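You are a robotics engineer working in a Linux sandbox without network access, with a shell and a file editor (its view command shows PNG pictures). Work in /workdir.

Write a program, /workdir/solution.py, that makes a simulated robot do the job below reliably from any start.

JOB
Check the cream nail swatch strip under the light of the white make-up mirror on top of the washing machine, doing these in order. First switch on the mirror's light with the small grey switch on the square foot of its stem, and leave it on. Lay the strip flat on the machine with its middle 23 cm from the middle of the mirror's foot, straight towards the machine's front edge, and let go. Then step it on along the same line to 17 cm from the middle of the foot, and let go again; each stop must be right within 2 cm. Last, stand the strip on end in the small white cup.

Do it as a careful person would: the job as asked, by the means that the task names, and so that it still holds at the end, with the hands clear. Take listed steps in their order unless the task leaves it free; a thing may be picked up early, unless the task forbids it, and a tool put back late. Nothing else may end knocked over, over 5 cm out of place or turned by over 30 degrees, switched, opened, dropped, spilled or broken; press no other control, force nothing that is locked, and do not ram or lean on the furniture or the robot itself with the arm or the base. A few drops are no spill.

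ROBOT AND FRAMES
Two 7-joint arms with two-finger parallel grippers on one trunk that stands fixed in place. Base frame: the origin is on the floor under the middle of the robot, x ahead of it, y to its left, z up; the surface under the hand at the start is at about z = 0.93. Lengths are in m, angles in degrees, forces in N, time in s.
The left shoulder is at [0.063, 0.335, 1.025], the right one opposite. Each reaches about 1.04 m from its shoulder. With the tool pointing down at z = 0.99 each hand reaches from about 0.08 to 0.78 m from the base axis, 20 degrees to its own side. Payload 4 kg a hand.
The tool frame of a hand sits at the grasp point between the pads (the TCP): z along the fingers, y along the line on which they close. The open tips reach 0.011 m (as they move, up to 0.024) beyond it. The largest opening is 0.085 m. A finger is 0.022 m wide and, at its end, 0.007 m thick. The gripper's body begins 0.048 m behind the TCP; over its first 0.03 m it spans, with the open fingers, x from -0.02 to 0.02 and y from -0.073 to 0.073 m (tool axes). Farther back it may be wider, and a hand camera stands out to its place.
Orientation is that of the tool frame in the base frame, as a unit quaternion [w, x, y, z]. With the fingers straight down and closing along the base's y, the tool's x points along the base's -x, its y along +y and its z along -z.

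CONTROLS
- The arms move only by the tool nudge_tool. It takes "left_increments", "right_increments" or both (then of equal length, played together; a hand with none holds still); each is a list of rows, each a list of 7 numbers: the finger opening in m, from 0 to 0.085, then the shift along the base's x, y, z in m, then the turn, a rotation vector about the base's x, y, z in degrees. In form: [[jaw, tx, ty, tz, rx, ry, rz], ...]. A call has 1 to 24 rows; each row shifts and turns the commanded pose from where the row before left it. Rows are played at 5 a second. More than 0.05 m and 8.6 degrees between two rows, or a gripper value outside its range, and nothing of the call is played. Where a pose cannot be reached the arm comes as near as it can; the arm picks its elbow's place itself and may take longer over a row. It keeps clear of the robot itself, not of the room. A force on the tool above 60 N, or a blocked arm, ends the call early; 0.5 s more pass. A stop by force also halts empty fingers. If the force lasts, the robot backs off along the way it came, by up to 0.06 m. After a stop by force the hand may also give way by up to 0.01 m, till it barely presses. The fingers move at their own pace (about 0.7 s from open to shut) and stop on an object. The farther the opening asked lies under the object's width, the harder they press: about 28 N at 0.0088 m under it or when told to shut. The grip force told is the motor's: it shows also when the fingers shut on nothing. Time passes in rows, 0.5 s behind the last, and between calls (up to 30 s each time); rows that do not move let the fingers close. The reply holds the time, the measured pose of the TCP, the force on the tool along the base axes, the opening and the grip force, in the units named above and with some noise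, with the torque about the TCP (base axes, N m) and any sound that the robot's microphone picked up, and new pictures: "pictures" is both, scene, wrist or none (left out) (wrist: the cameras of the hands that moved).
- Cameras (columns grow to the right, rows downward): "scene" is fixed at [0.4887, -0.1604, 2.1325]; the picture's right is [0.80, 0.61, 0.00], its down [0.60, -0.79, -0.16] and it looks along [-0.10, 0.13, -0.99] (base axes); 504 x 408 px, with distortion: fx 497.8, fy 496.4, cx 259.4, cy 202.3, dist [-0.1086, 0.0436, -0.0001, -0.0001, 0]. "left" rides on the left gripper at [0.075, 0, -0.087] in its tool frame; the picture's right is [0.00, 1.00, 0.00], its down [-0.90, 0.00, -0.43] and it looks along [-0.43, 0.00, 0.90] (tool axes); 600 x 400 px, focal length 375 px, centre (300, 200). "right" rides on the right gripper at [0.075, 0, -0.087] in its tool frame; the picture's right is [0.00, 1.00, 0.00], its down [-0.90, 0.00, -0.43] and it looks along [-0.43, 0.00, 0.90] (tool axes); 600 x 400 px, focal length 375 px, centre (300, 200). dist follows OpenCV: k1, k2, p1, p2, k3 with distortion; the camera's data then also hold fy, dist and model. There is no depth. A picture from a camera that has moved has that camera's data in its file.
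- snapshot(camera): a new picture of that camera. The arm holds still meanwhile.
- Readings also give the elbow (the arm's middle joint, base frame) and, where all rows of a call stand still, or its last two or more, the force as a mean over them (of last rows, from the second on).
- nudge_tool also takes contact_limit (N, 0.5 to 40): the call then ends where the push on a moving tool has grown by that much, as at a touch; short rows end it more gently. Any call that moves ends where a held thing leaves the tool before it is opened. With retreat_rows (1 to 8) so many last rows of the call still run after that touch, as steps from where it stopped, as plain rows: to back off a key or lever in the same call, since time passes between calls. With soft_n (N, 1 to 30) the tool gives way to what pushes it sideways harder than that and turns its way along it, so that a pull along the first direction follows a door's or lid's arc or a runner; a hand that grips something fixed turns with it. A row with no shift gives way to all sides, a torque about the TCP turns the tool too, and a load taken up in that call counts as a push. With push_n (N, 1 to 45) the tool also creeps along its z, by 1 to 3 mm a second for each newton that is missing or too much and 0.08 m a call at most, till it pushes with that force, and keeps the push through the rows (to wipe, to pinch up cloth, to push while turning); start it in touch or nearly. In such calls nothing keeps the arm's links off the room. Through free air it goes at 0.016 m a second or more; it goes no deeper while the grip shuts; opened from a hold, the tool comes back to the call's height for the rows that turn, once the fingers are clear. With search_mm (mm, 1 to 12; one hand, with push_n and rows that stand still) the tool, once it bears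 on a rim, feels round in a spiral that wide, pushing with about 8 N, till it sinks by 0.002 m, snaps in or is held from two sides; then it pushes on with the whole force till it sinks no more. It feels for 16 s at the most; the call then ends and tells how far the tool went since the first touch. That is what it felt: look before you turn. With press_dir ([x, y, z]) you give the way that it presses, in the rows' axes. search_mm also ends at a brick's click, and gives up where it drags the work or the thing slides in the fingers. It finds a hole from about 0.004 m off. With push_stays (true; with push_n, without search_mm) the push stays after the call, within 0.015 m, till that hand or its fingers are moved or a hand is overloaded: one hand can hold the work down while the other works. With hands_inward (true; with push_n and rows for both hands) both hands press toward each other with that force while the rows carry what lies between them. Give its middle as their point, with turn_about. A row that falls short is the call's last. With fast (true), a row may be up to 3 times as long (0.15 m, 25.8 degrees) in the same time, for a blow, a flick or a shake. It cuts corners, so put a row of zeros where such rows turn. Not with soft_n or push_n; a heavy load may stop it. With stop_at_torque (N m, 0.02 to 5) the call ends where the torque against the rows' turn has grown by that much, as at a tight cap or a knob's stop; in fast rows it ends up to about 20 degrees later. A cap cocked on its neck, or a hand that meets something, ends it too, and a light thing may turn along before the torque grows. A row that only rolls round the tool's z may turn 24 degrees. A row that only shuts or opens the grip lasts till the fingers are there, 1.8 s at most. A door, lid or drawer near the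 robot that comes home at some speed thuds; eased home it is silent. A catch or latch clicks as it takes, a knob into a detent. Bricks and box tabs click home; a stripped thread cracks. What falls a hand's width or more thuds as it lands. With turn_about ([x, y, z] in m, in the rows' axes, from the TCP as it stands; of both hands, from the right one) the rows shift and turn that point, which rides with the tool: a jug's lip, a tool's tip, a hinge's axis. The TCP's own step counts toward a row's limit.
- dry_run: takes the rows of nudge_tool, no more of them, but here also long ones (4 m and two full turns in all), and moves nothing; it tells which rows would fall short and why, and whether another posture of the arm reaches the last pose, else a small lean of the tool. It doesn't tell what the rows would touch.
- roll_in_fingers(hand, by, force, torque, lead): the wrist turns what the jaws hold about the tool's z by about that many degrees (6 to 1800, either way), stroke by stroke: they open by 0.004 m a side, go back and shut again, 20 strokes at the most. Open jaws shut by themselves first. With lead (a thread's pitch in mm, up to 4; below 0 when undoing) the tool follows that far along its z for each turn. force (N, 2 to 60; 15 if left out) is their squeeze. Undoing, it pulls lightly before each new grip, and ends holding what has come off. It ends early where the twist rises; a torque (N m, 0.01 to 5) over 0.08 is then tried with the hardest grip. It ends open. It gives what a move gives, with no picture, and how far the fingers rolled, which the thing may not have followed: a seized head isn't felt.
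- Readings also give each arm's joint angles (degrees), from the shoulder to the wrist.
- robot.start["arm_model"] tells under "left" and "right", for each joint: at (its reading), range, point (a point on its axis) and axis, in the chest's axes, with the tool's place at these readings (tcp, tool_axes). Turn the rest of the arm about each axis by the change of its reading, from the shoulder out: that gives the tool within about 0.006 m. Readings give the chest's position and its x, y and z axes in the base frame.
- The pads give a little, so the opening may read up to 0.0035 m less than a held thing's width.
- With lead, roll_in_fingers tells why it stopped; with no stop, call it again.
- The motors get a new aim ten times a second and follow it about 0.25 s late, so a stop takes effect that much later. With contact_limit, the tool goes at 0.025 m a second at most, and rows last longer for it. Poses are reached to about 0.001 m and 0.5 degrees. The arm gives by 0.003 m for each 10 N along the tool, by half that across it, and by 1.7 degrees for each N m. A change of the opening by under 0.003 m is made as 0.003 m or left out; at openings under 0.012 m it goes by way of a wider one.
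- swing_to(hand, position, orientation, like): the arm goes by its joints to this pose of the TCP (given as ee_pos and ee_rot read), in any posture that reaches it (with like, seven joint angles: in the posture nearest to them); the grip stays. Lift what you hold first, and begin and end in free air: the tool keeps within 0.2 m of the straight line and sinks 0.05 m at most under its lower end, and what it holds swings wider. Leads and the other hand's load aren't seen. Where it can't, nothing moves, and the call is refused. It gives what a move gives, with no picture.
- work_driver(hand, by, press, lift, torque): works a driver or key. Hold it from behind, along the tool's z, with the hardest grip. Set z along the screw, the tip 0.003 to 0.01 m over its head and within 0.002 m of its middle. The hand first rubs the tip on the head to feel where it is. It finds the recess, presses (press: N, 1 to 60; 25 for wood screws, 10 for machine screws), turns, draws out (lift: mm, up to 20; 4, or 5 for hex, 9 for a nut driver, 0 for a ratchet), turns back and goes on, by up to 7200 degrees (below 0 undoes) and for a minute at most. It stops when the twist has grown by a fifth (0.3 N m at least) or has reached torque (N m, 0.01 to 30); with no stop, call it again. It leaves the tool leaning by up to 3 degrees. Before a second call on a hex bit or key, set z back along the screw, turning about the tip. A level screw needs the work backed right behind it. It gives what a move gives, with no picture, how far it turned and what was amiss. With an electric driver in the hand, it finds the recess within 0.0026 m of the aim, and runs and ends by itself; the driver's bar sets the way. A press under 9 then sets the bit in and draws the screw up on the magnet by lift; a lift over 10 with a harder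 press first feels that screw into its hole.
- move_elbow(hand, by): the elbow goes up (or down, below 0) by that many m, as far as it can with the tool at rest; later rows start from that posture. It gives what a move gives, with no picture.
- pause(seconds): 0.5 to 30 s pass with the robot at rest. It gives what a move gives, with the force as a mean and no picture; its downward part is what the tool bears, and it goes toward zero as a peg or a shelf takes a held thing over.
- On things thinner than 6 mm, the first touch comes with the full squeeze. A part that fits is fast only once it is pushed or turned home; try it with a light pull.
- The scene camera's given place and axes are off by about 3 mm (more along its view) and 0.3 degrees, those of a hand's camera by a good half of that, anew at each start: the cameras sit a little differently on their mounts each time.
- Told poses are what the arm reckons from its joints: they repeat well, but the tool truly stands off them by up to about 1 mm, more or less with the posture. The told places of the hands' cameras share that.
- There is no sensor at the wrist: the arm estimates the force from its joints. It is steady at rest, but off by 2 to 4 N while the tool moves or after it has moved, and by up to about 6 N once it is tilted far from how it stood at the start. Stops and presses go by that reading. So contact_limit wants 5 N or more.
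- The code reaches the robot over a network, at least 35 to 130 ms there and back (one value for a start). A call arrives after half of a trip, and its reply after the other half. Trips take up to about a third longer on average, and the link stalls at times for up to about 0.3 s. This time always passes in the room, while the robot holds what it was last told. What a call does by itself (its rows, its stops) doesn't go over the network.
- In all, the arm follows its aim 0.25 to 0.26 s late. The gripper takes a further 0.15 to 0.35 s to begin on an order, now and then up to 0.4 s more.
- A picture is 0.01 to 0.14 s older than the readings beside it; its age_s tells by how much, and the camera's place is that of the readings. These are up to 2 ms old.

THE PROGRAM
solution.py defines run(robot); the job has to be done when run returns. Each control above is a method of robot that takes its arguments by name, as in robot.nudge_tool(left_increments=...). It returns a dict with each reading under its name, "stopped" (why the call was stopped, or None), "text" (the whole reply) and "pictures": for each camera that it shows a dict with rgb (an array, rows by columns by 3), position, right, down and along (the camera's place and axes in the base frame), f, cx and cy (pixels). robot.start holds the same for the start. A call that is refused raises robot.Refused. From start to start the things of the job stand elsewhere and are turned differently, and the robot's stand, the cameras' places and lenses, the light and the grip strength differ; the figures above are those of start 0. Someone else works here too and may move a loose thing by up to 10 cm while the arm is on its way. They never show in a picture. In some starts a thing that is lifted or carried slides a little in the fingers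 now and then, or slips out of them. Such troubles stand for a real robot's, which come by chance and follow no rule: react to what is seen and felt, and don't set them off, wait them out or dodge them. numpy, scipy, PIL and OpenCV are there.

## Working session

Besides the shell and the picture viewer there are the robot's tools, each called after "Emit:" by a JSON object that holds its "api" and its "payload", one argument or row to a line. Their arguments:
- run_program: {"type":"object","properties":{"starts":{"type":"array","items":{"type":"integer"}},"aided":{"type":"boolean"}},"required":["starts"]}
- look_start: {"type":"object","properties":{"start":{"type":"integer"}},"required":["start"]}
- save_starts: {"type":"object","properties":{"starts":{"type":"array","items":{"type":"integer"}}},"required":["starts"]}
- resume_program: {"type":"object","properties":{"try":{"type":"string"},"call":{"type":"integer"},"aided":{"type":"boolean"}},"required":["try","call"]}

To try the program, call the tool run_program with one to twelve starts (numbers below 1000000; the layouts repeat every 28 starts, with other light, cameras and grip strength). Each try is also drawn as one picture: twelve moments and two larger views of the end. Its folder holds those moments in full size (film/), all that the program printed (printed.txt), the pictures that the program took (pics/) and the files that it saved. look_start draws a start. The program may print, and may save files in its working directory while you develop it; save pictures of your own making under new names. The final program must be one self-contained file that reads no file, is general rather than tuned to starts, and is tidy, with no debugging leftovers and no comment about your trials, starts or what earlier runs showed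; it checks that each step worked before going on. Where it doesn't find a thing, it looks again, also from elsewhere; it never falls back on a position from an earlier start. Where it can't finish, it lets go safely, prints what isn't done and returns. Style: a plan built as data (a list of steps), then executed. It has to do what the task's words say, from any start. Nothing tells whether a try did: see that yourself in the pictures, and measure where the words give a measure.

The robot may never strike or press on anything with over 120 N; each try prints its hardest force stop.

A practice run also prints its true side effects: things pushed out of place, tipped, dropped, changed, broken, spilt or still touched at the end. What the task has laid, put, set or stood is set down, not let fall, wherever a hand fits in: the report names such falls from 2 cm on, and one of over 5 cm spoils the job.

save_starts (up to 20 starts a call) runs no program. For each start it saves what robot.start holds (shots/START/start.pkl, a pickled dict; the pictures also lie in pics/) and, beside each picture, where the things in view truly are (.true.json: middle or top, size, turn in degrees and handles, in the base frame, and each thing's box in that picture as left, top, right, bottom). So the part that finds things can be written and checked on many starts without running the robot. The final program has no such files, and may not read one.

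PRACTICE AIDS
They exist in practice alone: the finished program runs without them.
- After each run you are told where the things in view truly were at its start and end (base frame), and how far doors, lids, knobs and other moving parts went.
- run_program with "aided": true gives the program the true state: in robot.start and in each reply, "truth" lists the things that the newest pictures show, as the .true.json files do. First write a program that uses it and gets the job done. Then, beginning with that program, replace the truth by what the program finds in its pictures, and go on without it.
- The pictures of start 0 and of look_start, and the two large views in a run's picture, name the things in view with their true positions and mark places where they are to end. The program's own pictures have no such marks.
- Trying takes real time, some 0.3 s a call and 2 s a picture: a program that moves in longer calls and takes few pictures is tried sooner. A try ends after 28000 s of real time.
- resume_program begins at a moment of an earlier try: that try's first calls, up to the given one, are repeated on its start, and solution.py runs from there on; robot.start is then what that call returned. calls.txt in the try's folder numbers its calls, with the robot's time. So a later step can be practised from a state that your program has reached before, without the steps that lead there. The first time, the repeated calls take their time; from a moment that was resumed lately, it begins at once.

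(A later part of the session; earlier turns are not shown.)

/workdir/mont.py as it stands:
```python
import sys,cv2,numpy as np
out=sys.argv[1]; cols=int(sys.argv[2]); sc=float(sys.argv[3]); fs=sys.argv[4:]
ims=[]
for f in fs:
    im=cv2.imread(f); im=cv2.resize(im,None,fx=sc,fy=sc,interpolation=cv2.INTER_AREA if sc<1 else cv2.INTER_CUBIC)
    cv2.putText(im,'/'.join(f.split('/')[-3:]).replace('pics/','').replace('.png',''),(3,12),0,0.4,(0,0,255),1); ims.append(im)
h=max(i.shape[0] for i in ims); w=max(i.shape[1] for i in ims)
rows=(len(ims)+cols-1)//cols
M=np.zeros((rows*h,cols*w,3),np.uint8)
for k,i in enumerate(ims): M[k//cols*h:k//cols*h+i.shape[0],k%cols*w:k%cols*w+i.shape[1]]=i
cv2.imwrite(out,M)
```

View /workdir/m2.png

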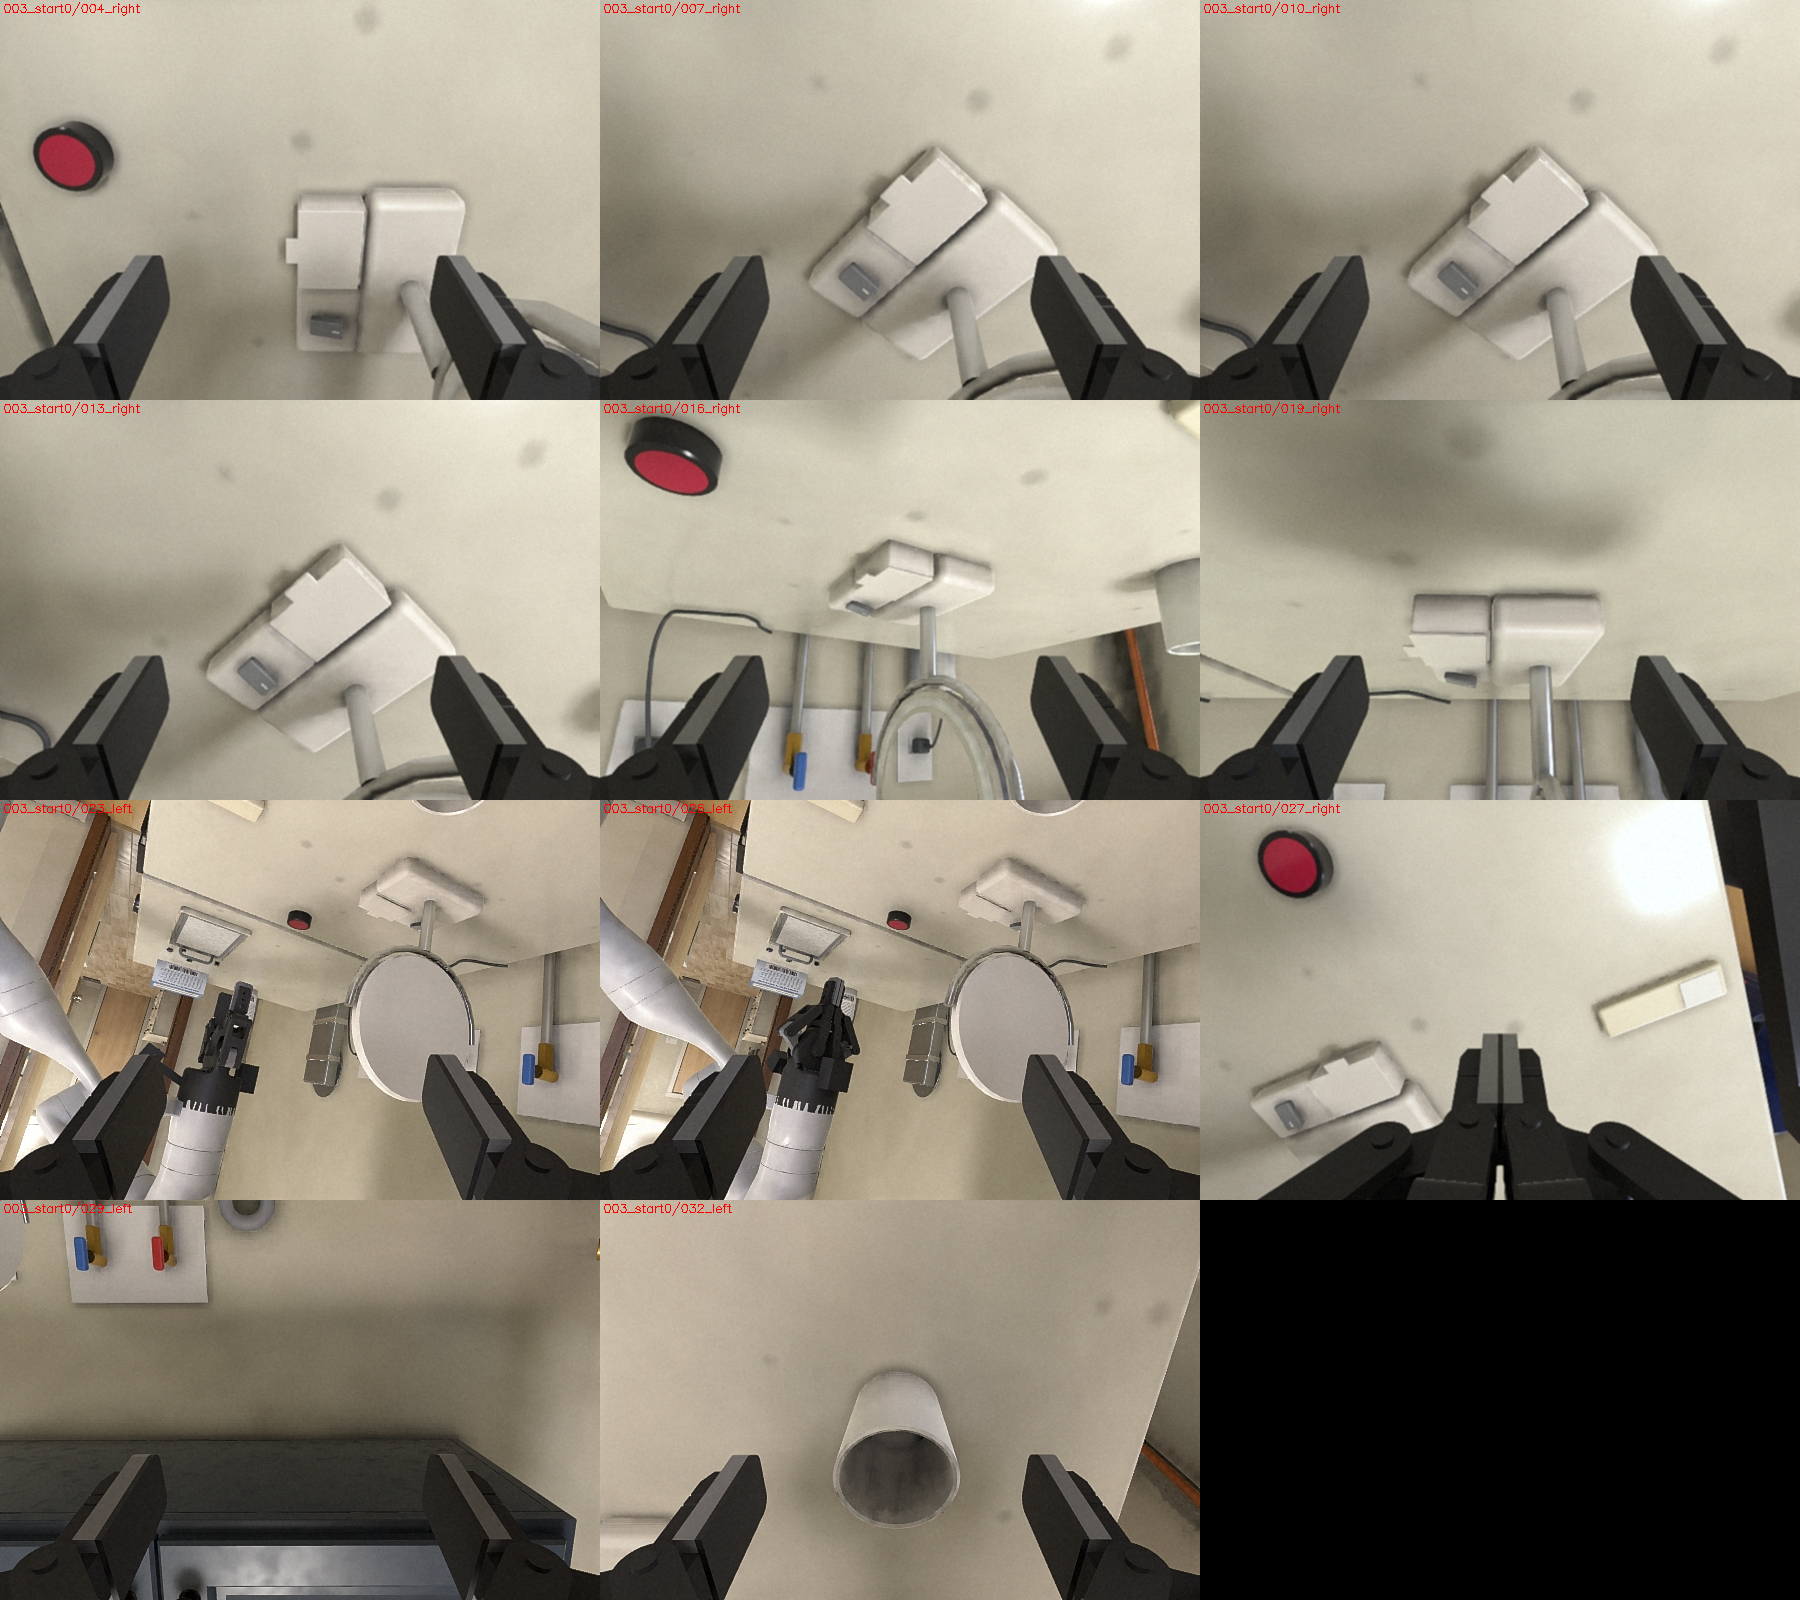

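View /workdir/runs/003_start0/film.png

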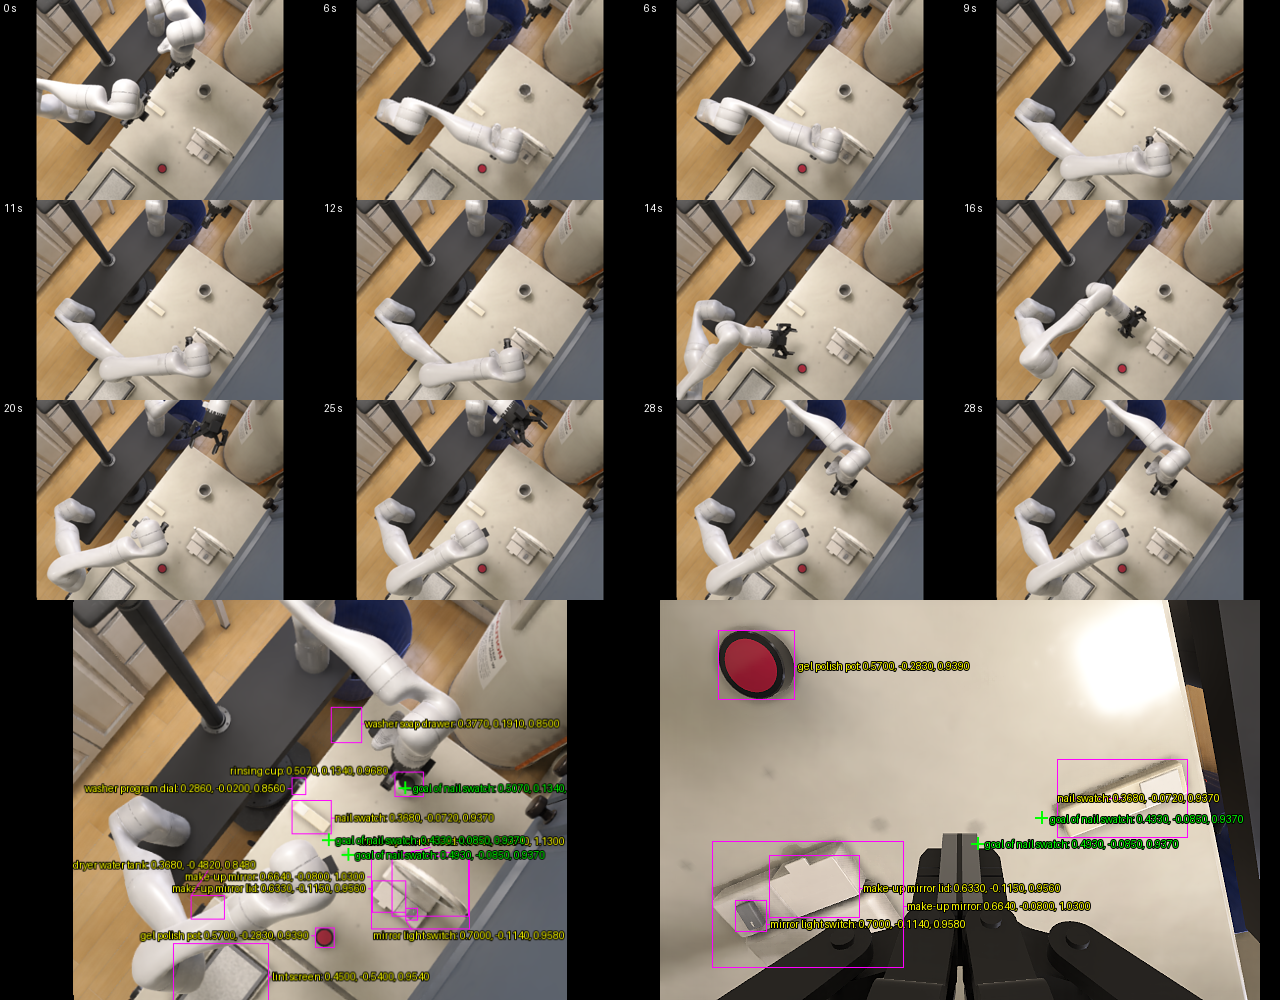

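```bash
cd /workdir; cat > crop.py <<'E'
import sys,cv2,numpy as np
# crop.py out scale file x0 y0 x1 y1 [file ...]
out=sys.argv[1]; sc=int(sys.argv[2]); a=sys.argv[3:]; ims=[]
for k in range(0,len(a),5):
    im=cv2.imread(a[k]); x0,y0,x1,y1=map(int,a[k+1:k+5])
    c=cv2.resize(im[y0:y1,x0:x1],None,fx=sc,fy=sc,interpolation=cv2.INTER_CUBIC)
    for x in range((x0//20+1)*20,x1,20):
        cv2.line(c,(int((x-x0+.5)*sc),0),(int((x-x0+.5)*sc),8),(0,0,255)); cv2.putText(c,str(x),(int((x-x0)*sc)-10,20),0,0.4,(0,0,255))
    for y in range((y0//20+1)*20,y1,20):
        cv2.line(c,(0,int((y-y0+.5)*sc)),(8,int((y-y0+.5)*sc)),(0,0,255)); cv2.putText(c,str(y),(10,int((y-y0)*sc)+6),0,0.4,(0,0,255))
    ims.append(c)
h=max(i.shape[0] for i in ims)
cv2.imwrite(out,np.hstack([np.pad(i,((0,h-i.shape[0]),(0,4),(0,0))) for i in ims]))
E
P=runs/003_start0/pics; python3 crop.py c1.png 4 $P/023_left.png 110 160 300 400 $P/026_left.png 130 160 300 400; python3 crop.py c2.png 4 $P/004_right.png 270 170 480 380 $P/007_right.png 190 130 470 380
```

```text
(no output)
```

View /workdir/c1.png

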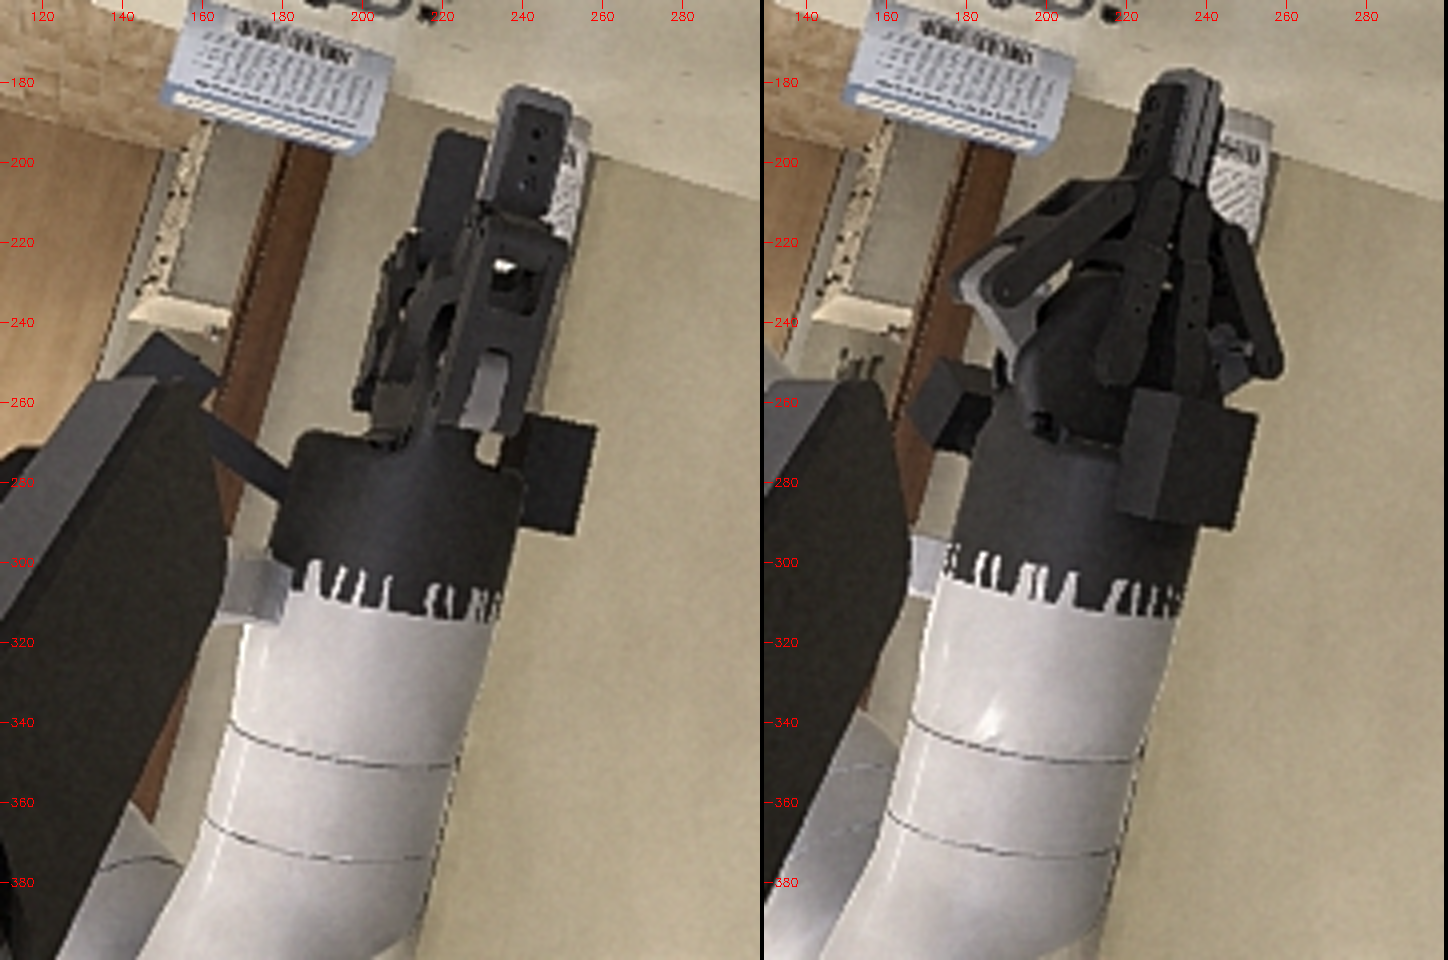

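View /workdir/c2.png

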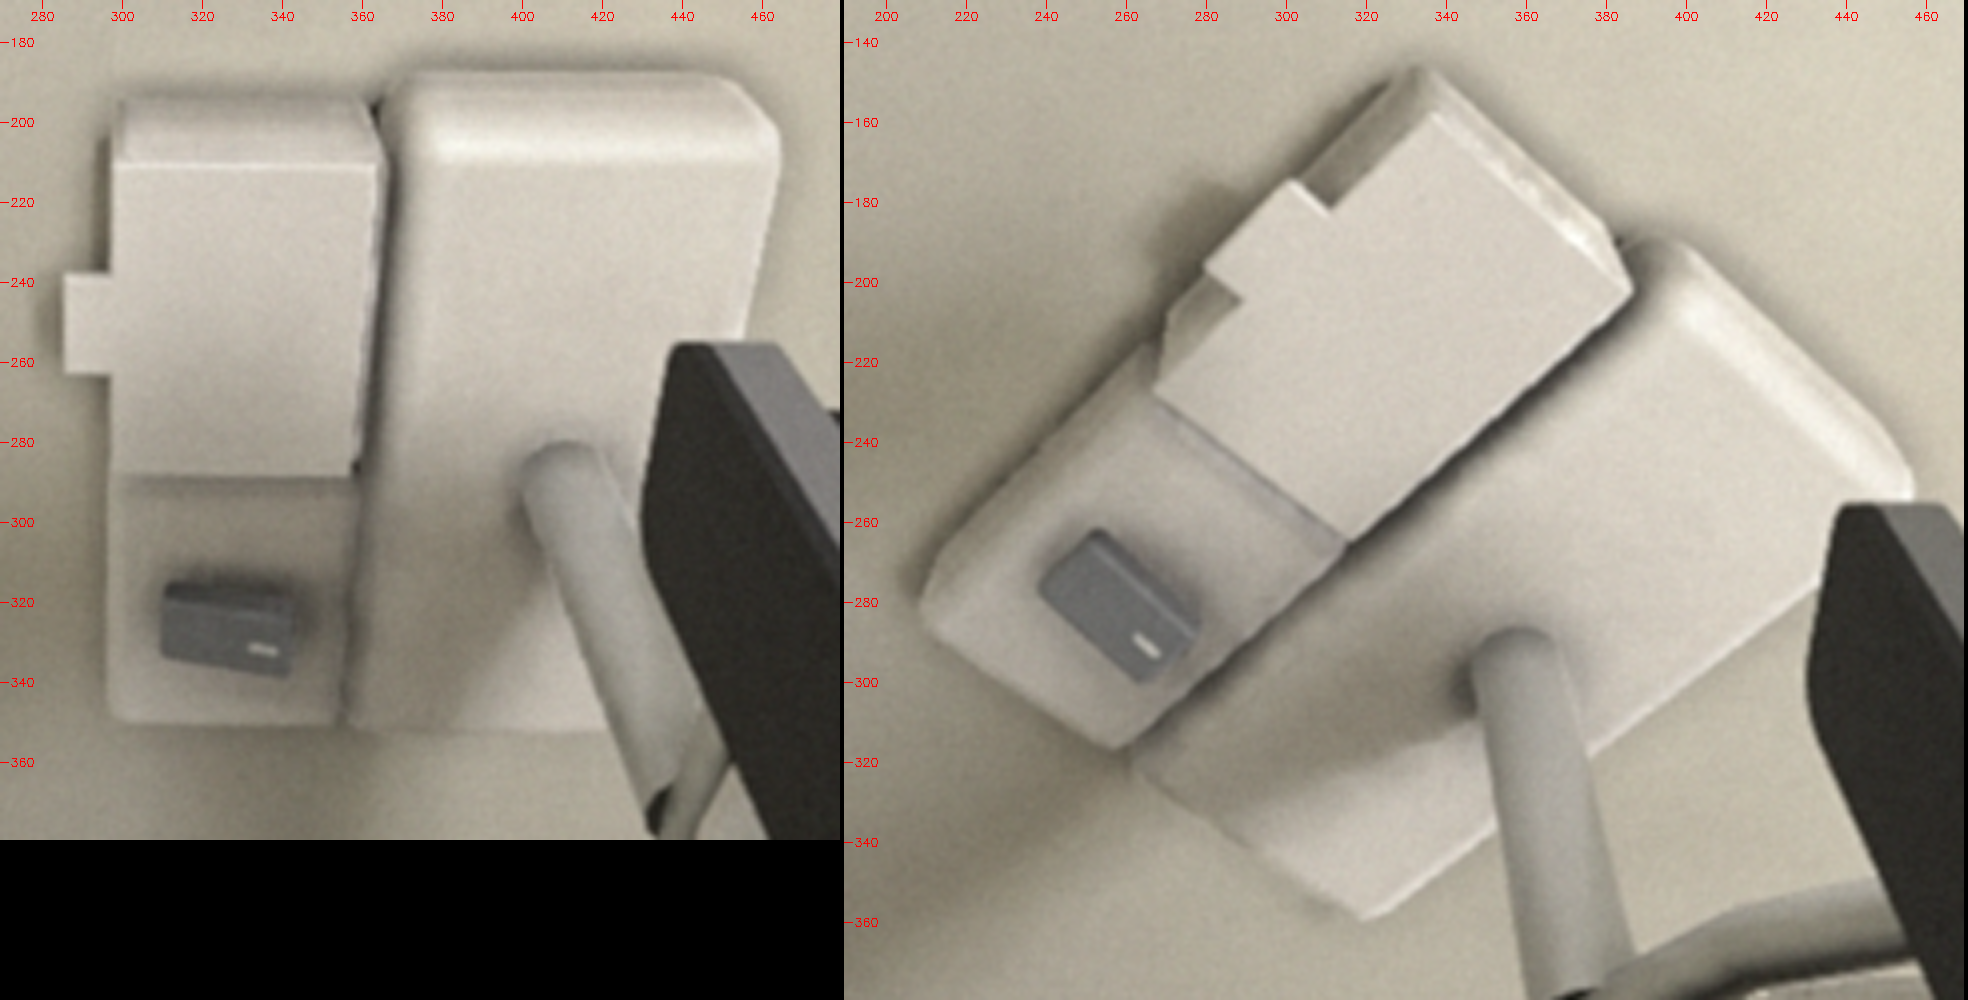

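```bash
cd /workdir; cat > geo.py <<'E'
import json,cv2,numpy as np
def load(p):
    c=json.load(open(p+'.json')); c={k:(np.array(v) if isinstance(v,list) else v) for k,v in c.items()}
    c['rgb']=cv2.imread(p+'.png')[:,:,::-1].copy(); return c
def ray(c,u,v):
    x=(u-c['cx'])/c['f']; y=(v-c['cy'])/c.get('fy',c['f'])
    if 'dist' in c:
        x,y=cv2.undistortPoints(np.array([[[x,y]]],float),np.eye(3),np.array(c['dist'],float))[0,0]
    d=c['along']+x*c['right']+y*c['down']; return d/np.linalg.norm(d)
def at(c,u,v,val,ax=2):
    d=ray(c,u,v); return c['position']+d*(val-c['position'][ax])/d[ax]
def tri(*obs,off=None):
    A=np.zeros((3,3));b=np.zeros(3);L=[]
    for k,(c,u,v) in enumerate(obs):
        d=ray(c,u,v);P=np.eye(3)-np.outer(d,d);o=c['position']-(0 if off is None else np.array(off[k]));A+=P;b+=P@o;L.append((P,o))
    X=np.linalg.solve(A,b); return X,[round(float(np.linalg.norm(P@(X-o))),4) for P,o in L]
def proj(c,X):
    d=np.asarray(X)-c['position']; z=d@c['along']; x=d@c['right']/z; y=d@c['down']/z
    if 'dist' in c:
        k1,k2,p1,p2,k3=c['dist']; r=x*x+y*y; s=1+k1*r+k2*r*r+k3*r**3
        x,y=x*s+2*p1*x*y+p2*(r+2*x*x),y*s+p1*(r+2*y*y)+2*p2*x*y
    return np.stack([c['cx']+c['f']*x,c['cy']+c.get('fy',c['f'])*y],-1)
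E
cat > t1.py <<'E'
from geo import *
np.set_printoptions(precision=4,suppress=True)
P='runs/003_start0/pics/'
a=load(P+'004_right');b=load(P+'007_right'); M=np.array([.663,-.085,.93])
for n,p,q in [('lid near-outer',(298,210.5),(337,157)),('lid near-inner',(365,211),(387,201.5)),('lid far-outer',(297.5,288),(267,226.5)),('lid far-inner',(358,288.5),(316,264.5)),
 ('tab near out',(285.5,237.5),(301.5,174)),('tab far out',(285.5,263),(279.5,195.5)),('tab near in',(297.5,237.5),(311,181.5)),('tab far in',(297.5,263),(289,204)),
 ('rocker far -y',(309.5,333.5),(238,276.5)),('rocker far +y',(342,339),(264.5,300.5)),('rocker near -y',(310,319.5),(250,264.5)),('rocker near +y',(343,324.5),(277,288)),('mark',(335,332),(265,290.5)),
 ('sw block far outer',(297,349),(209,283)),('sw block far inner',(355,351),(257.5,316.5)),('main near outer',(464,210),(457,252))]:
    X,e=tri((a,*p),(b,*q)); print(n,X-M,e, at(a,*p,.957)-M, at(b,*q,.957)-M)
print('front bottom',at(a,375,187.5,.93)-M,at(a,450,188.5,.93)-M,at(a,300,193.5,.93)-M,at(a,360,194,.93)-M)
E
python3 t1.py; P=runs/003_start0/pics; python3 crop.py c2.png 4 $P/019_right.png 190 180 420 400 $P/016_right.png 210 120 440 400;  python3 crop.py c1.png 3 $P/023_left.png 330 40 510 320 $P/032_left.png 210 150 390 350 $P/027_right.png 370 140 550 260
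```

```text
lid near-outer [-0.0619 -0.0521  0.0268] [0.0005, 0.0005] [-0.0616 -0.0518  0.027 ] [-0.0622 -0.0525  0.027 ]
lid near-inner [-0.0607 -0.0077  0.0254] [0.0006, 0.0006] [-0.061  -0.0076  0.027 ] [-0.0614 -0.009   0.027 ]
lid far-outer [ 0.0031 -0.053   0.025 ] [0.0006, 0.0006] [ 0.0021 -0.0527  0.027 ] [ 0.0015 -0.0541  0.027 ]
lid far-inner [ 0.0055 -0.0079  0.0228] [0.0006, 0.0006] [ 0.0028 -0.0083  0.027 ] [ 0.0028 -0.0105  0.027 ]
tab near out [-0.0398 -0.0606  0.025 ] [0.0001, 0.0001] [-0.0409 -0.0605  0.027 ] [-0.0405 -0.0612  0.027 ]
tab far out [-0.0199 -0.0614  0.026 ] [0.0006, 0.0006] [-0.02  -0.061  0.027] [-0.0208 -0.0621  0.027 ]
tab near in [-0.0394 -0.0525  0.0241] [0.0003, 0.0003] [-0.0409 -0.0523  0.027 ] [-0.0405 -0.0537  0.027 ]
tab far in [-0.0188 -0.0528  0.0247] [0.0005, 0.0005] [-0.0199 -0.0525  0.027 ] [-0.0201 -0.0539  0.027 ]
rocker far -y [ 0.0464 -0.0439  0.0266] [0.0005, 0.0005] [ 0.0465 -0.0436  0.027 ] [ 0.0456 -0.0444  0.027 ]
rocker far +y [ 0.0479 -0.0188  0.0308] [0.0005, 0.0005] [ 0.0524 -0.0179  0.027 ] [ 0.0501 -0.0174  0.027 ]
rocker near -y [ 0.0337 -0.0434  0.0251] [0.0003, 0.0003] [ 0.0322 -0.0433  0.027 ] [ 0.0322 -0.0442  0.027 ]
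rocker near +y [ 0.0346 -0.0184  0.0293] [0.0005, 0.0005] [ 0.0374 -0.0178  0.027 ] [ 0.0356 -0.0178  0.027 ]
mark [ 0.0401 -0.0245  0.0315] [0.0004, 0.0004] [ 0.045  -0.0237  0.027 ] [ 0.0429 -0.0227  0.027 ]
sw block far outer [ 0.0691 -0.054   0.0206] [0.0006, 0.0006] [ 0.063  -0.0535  0.027 ] [ 0.0633 -0.0562  0.027 ]
sw block far inner [ 0.0749 -0.0057  0.0168] [0.0013, 0.0013] [ 0.0654 -0.0069  0.027 ] [ 0.0652 -0.0119  0.027 ]
main near outer [-0.0649  0.0542  0.0294] [0.0026, 0.0026] [-0.0614  0.0575  0.027 ] [-0.0662  0.0534  0.027 ]
front bottom [-0.0661  0.0034  0.    ] [-0.065   0.0575  0.    ] [-0.0616 -0.0505  0.    ] [-0.061 -0.007  0.   ]
```

View /workdir/c2.png

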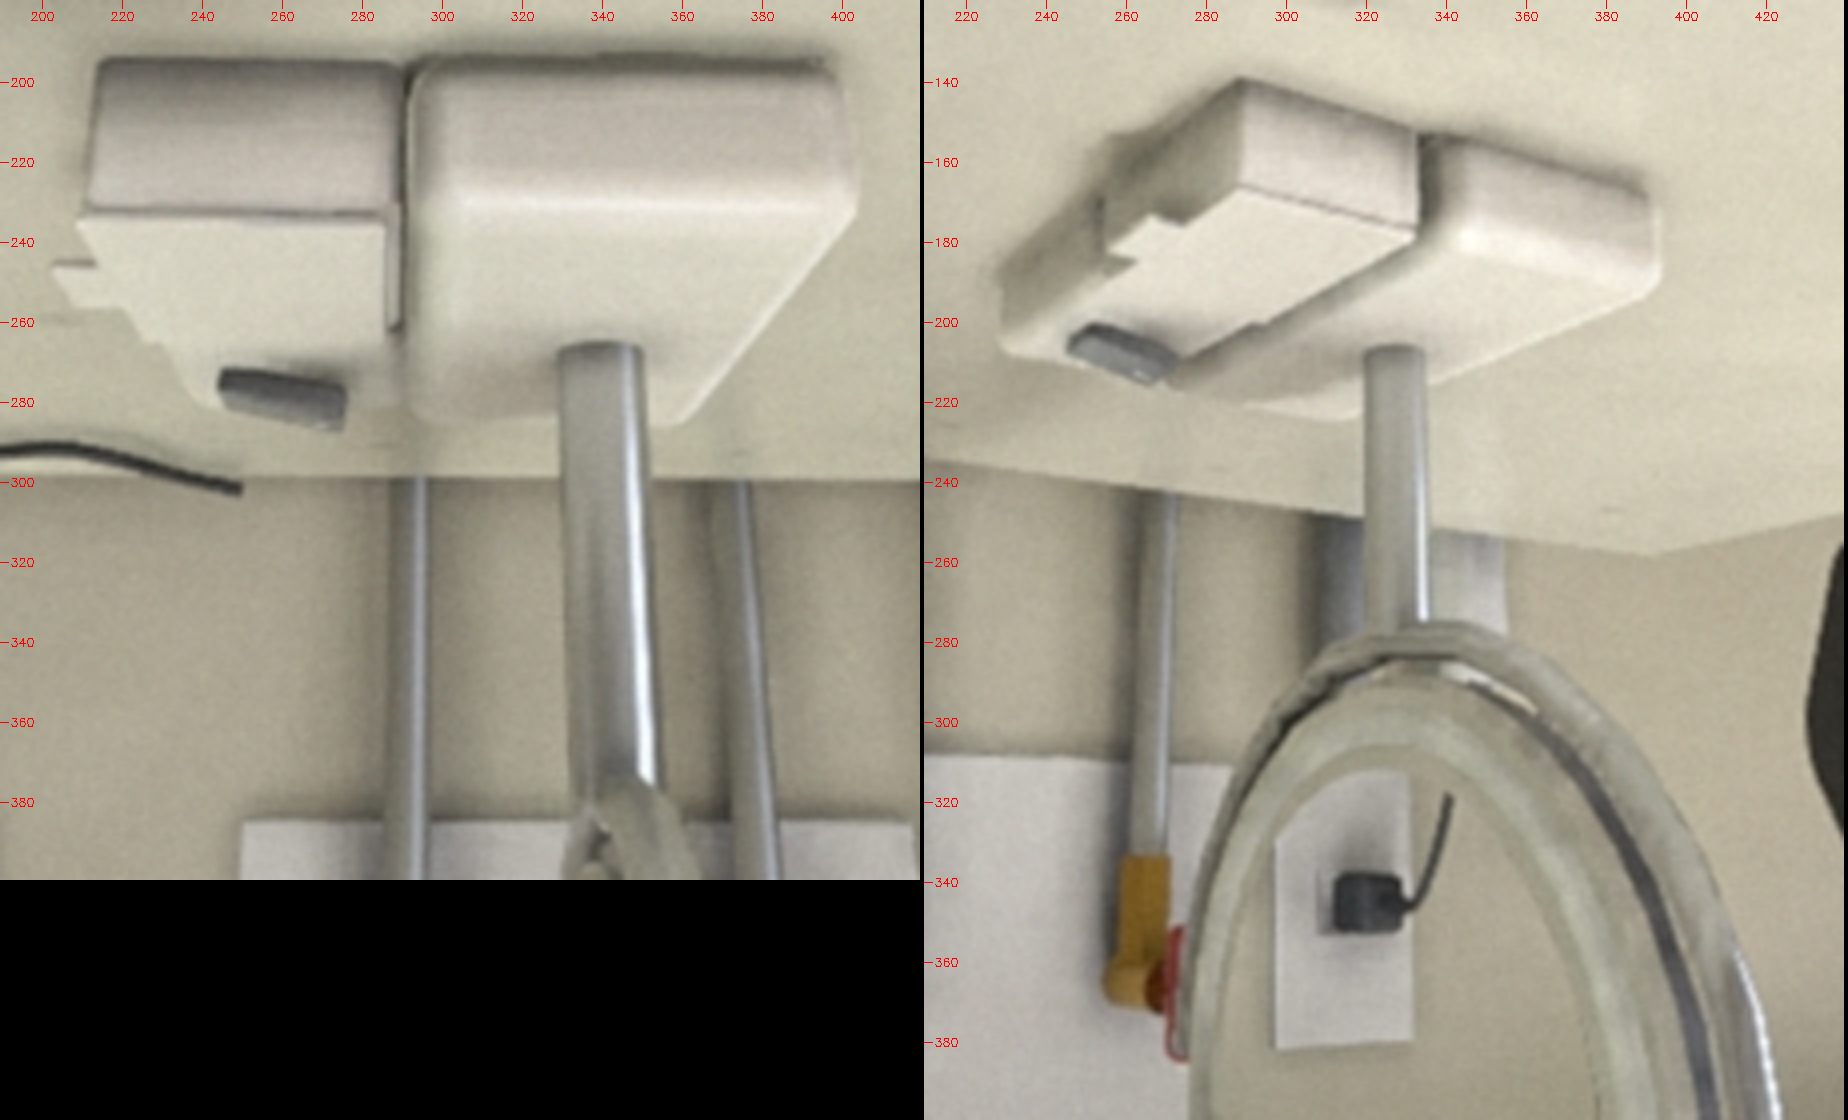

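View /workdir/c1.png

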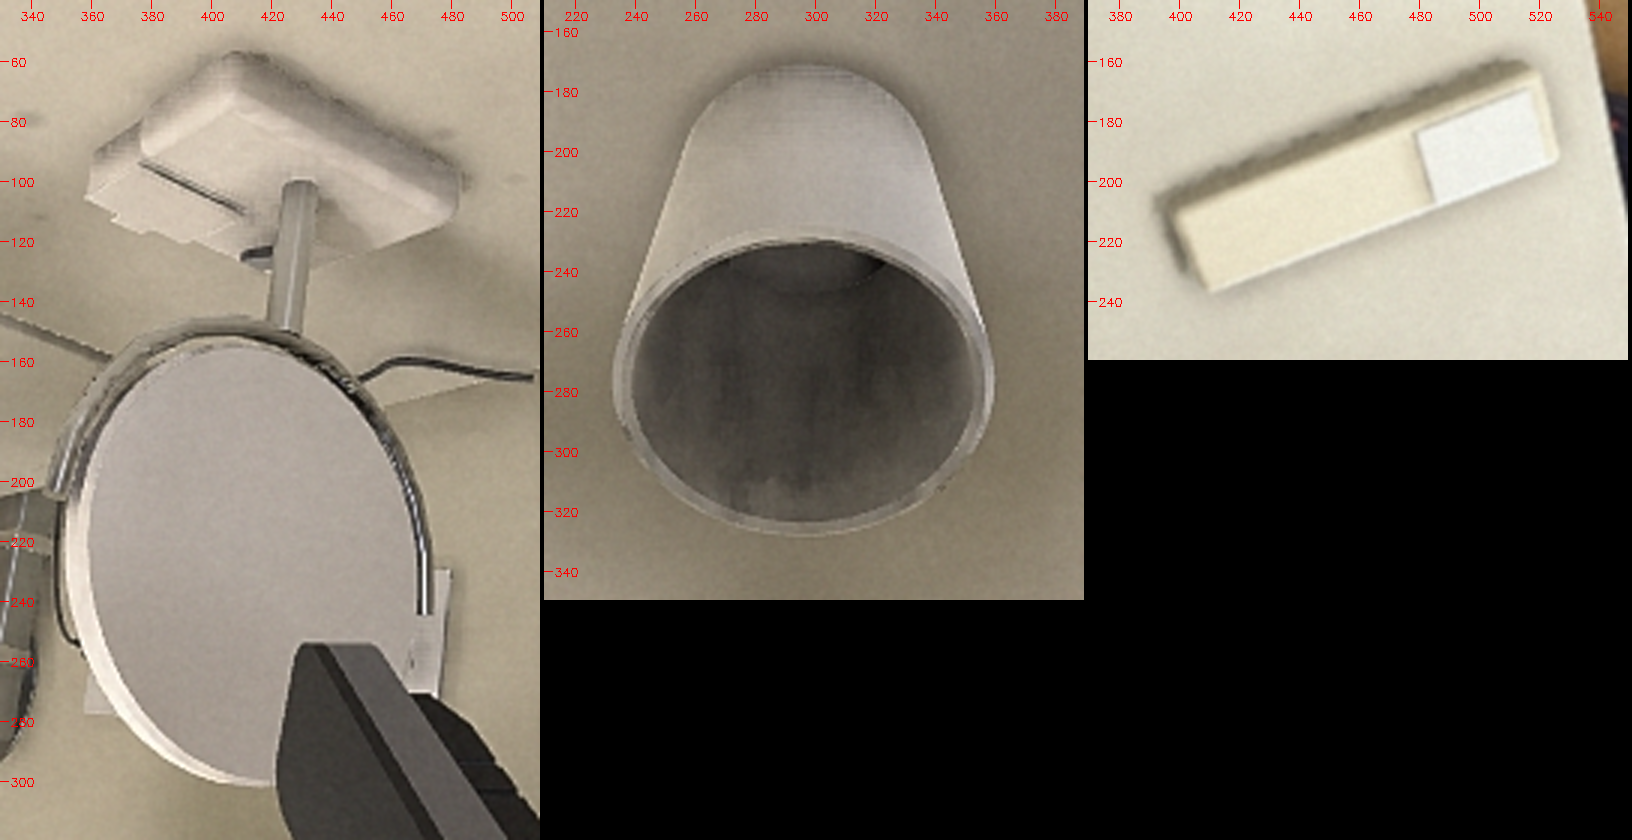

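```bash
cd /workdir; cat > t2.py <<'E'
from geo import *
np.set_printoptions(precision=3,suppress=True)
def W(s):
    for c in ['scene','left','right']:
        for t in json.load(open(f'shots/{s}/pics/000_{c}.true.json'))['things']:
            if t['name']=='washer top': return np.array(t['top'])*[1,1,0]
S=lambda s:load(f'shots/{s}/pics/000_scene')
# knobs
for k,obs in enumerate([[(9,114,56),(10,130,47),(13,228,50),(19,221,21),(12,47,219)],[(9,166,45),(10,177,43),(13,267,56),(19,276,23),(12,58,160)]]):
    print('knob',tri(*[(S(s),u,v) for s,u,v in obs],off=[W(s) for s,_,_ in obs]))
c=load('runs/003_start0/pics/029_left')
for z in (1.45,1.5,1.55,1.6,1.65): print(z,at(c,576,318,z)-W(0),at(c,455,240,z)-W(0),at(c,200,318,z)-W(0))
for z in (1.45,1.5,1.55,1.6,1.65): print(z,at(S(9),20,103,z)-W(9),at(S(3),400,100,z)-W(3),at(S(2),397,350,z)-W(2), at(S(7),20,133,z)-W(7))
print('heater foot',[at(S(s),u,v,0)-W(s) for s,u,v in [(13,160,150),(13,110,202),(13,60,190),(16,406,260),(16,440,315),(16,450,205),(6,315,50),(6,380,115),(6,450,90)]])
E
python3 t2.py; python3 mont.py m1.png 2 2 shots/13/pics/000_scene.png shots/7/pics/000_scene.png shots/27/pics/000_scene.png shots/18/pics/000_scene.png
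```

```text
knob (array([0.035, 0.162, 1.525]), [0.006, 0.0045, 0.0056, 0.004, 0.0018])
knob (array([0.038, 0.094, 1.522]), [0.0036, 0.0041, 0.0042, 0.0032, 0.001])
1.45 [0.071 0.575 1.45 ] [0.368 0.563 1.45 ] [0.071 0.165 1.45 ]
1.5 [0.165 0.649 1.5  ] [0.537 0.635 1.5  ] [0.165 0.138 1.5  ]
1.55 [0.26  0.724 1.55 ] [0.706 0.707 1.55 ] [0.26  0.111 1.55 ]
1.6 [0.354 0.799 1.6  ] [0.875 0.779 1.6  ] [0.355 0.083 1.6  ]
1.65 [0.449 0.874 1.65 ] [1.044 0.851 1.65 ] [0.45  0.056 1.65 ]
1.45 [0.05  0.312 1.45 ] [0.009 0.013 1.45 ] [ 0.061 -0.296  1.45 ] [0.077 0.383 1.45 ]
1.5 [0.018 0.29  1.5  ] [-0.015 -0.014  1.5  ] [ 0.045 -0.297  1.5  ] [0.034 0.361 1.5  ]
1.55 [-0.015  0.269  1.55 ] [-0.04  -0.041  1.55 ] [ 0.029 -0.297  1.55 ] [-0.009  0.34   1.55 ]
1.6 [-0.047  0.248  1.6  ] [-0.064 -0.068  1.6  ] [ 0.013 -0.298  1.6  ] [-0.051  0.319  1.6  ]
1.65 [-0.079  0.227  1.65 ] [-0.089 -0.096  1.65 ] [-0.003 -0.298  1.65 ] [-0.094  0.298  1.65 ]
heater foot [array([0.16, 0.72, 0.  ]), array([-0.195,  0.935,  0.   ]), array([-0.187,  1.249,  0.   ]), array([0.027, 0.687, 0.   ]), array([0.267, 0.827, 0.   ]), array([-0.203,  0.89 ,  0.   ]), array([-0.236,  0.918,  0.   ]), array([0.12 , 0.691, 0.   ]), array([0.409, 0.894, 0.   ])]
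```

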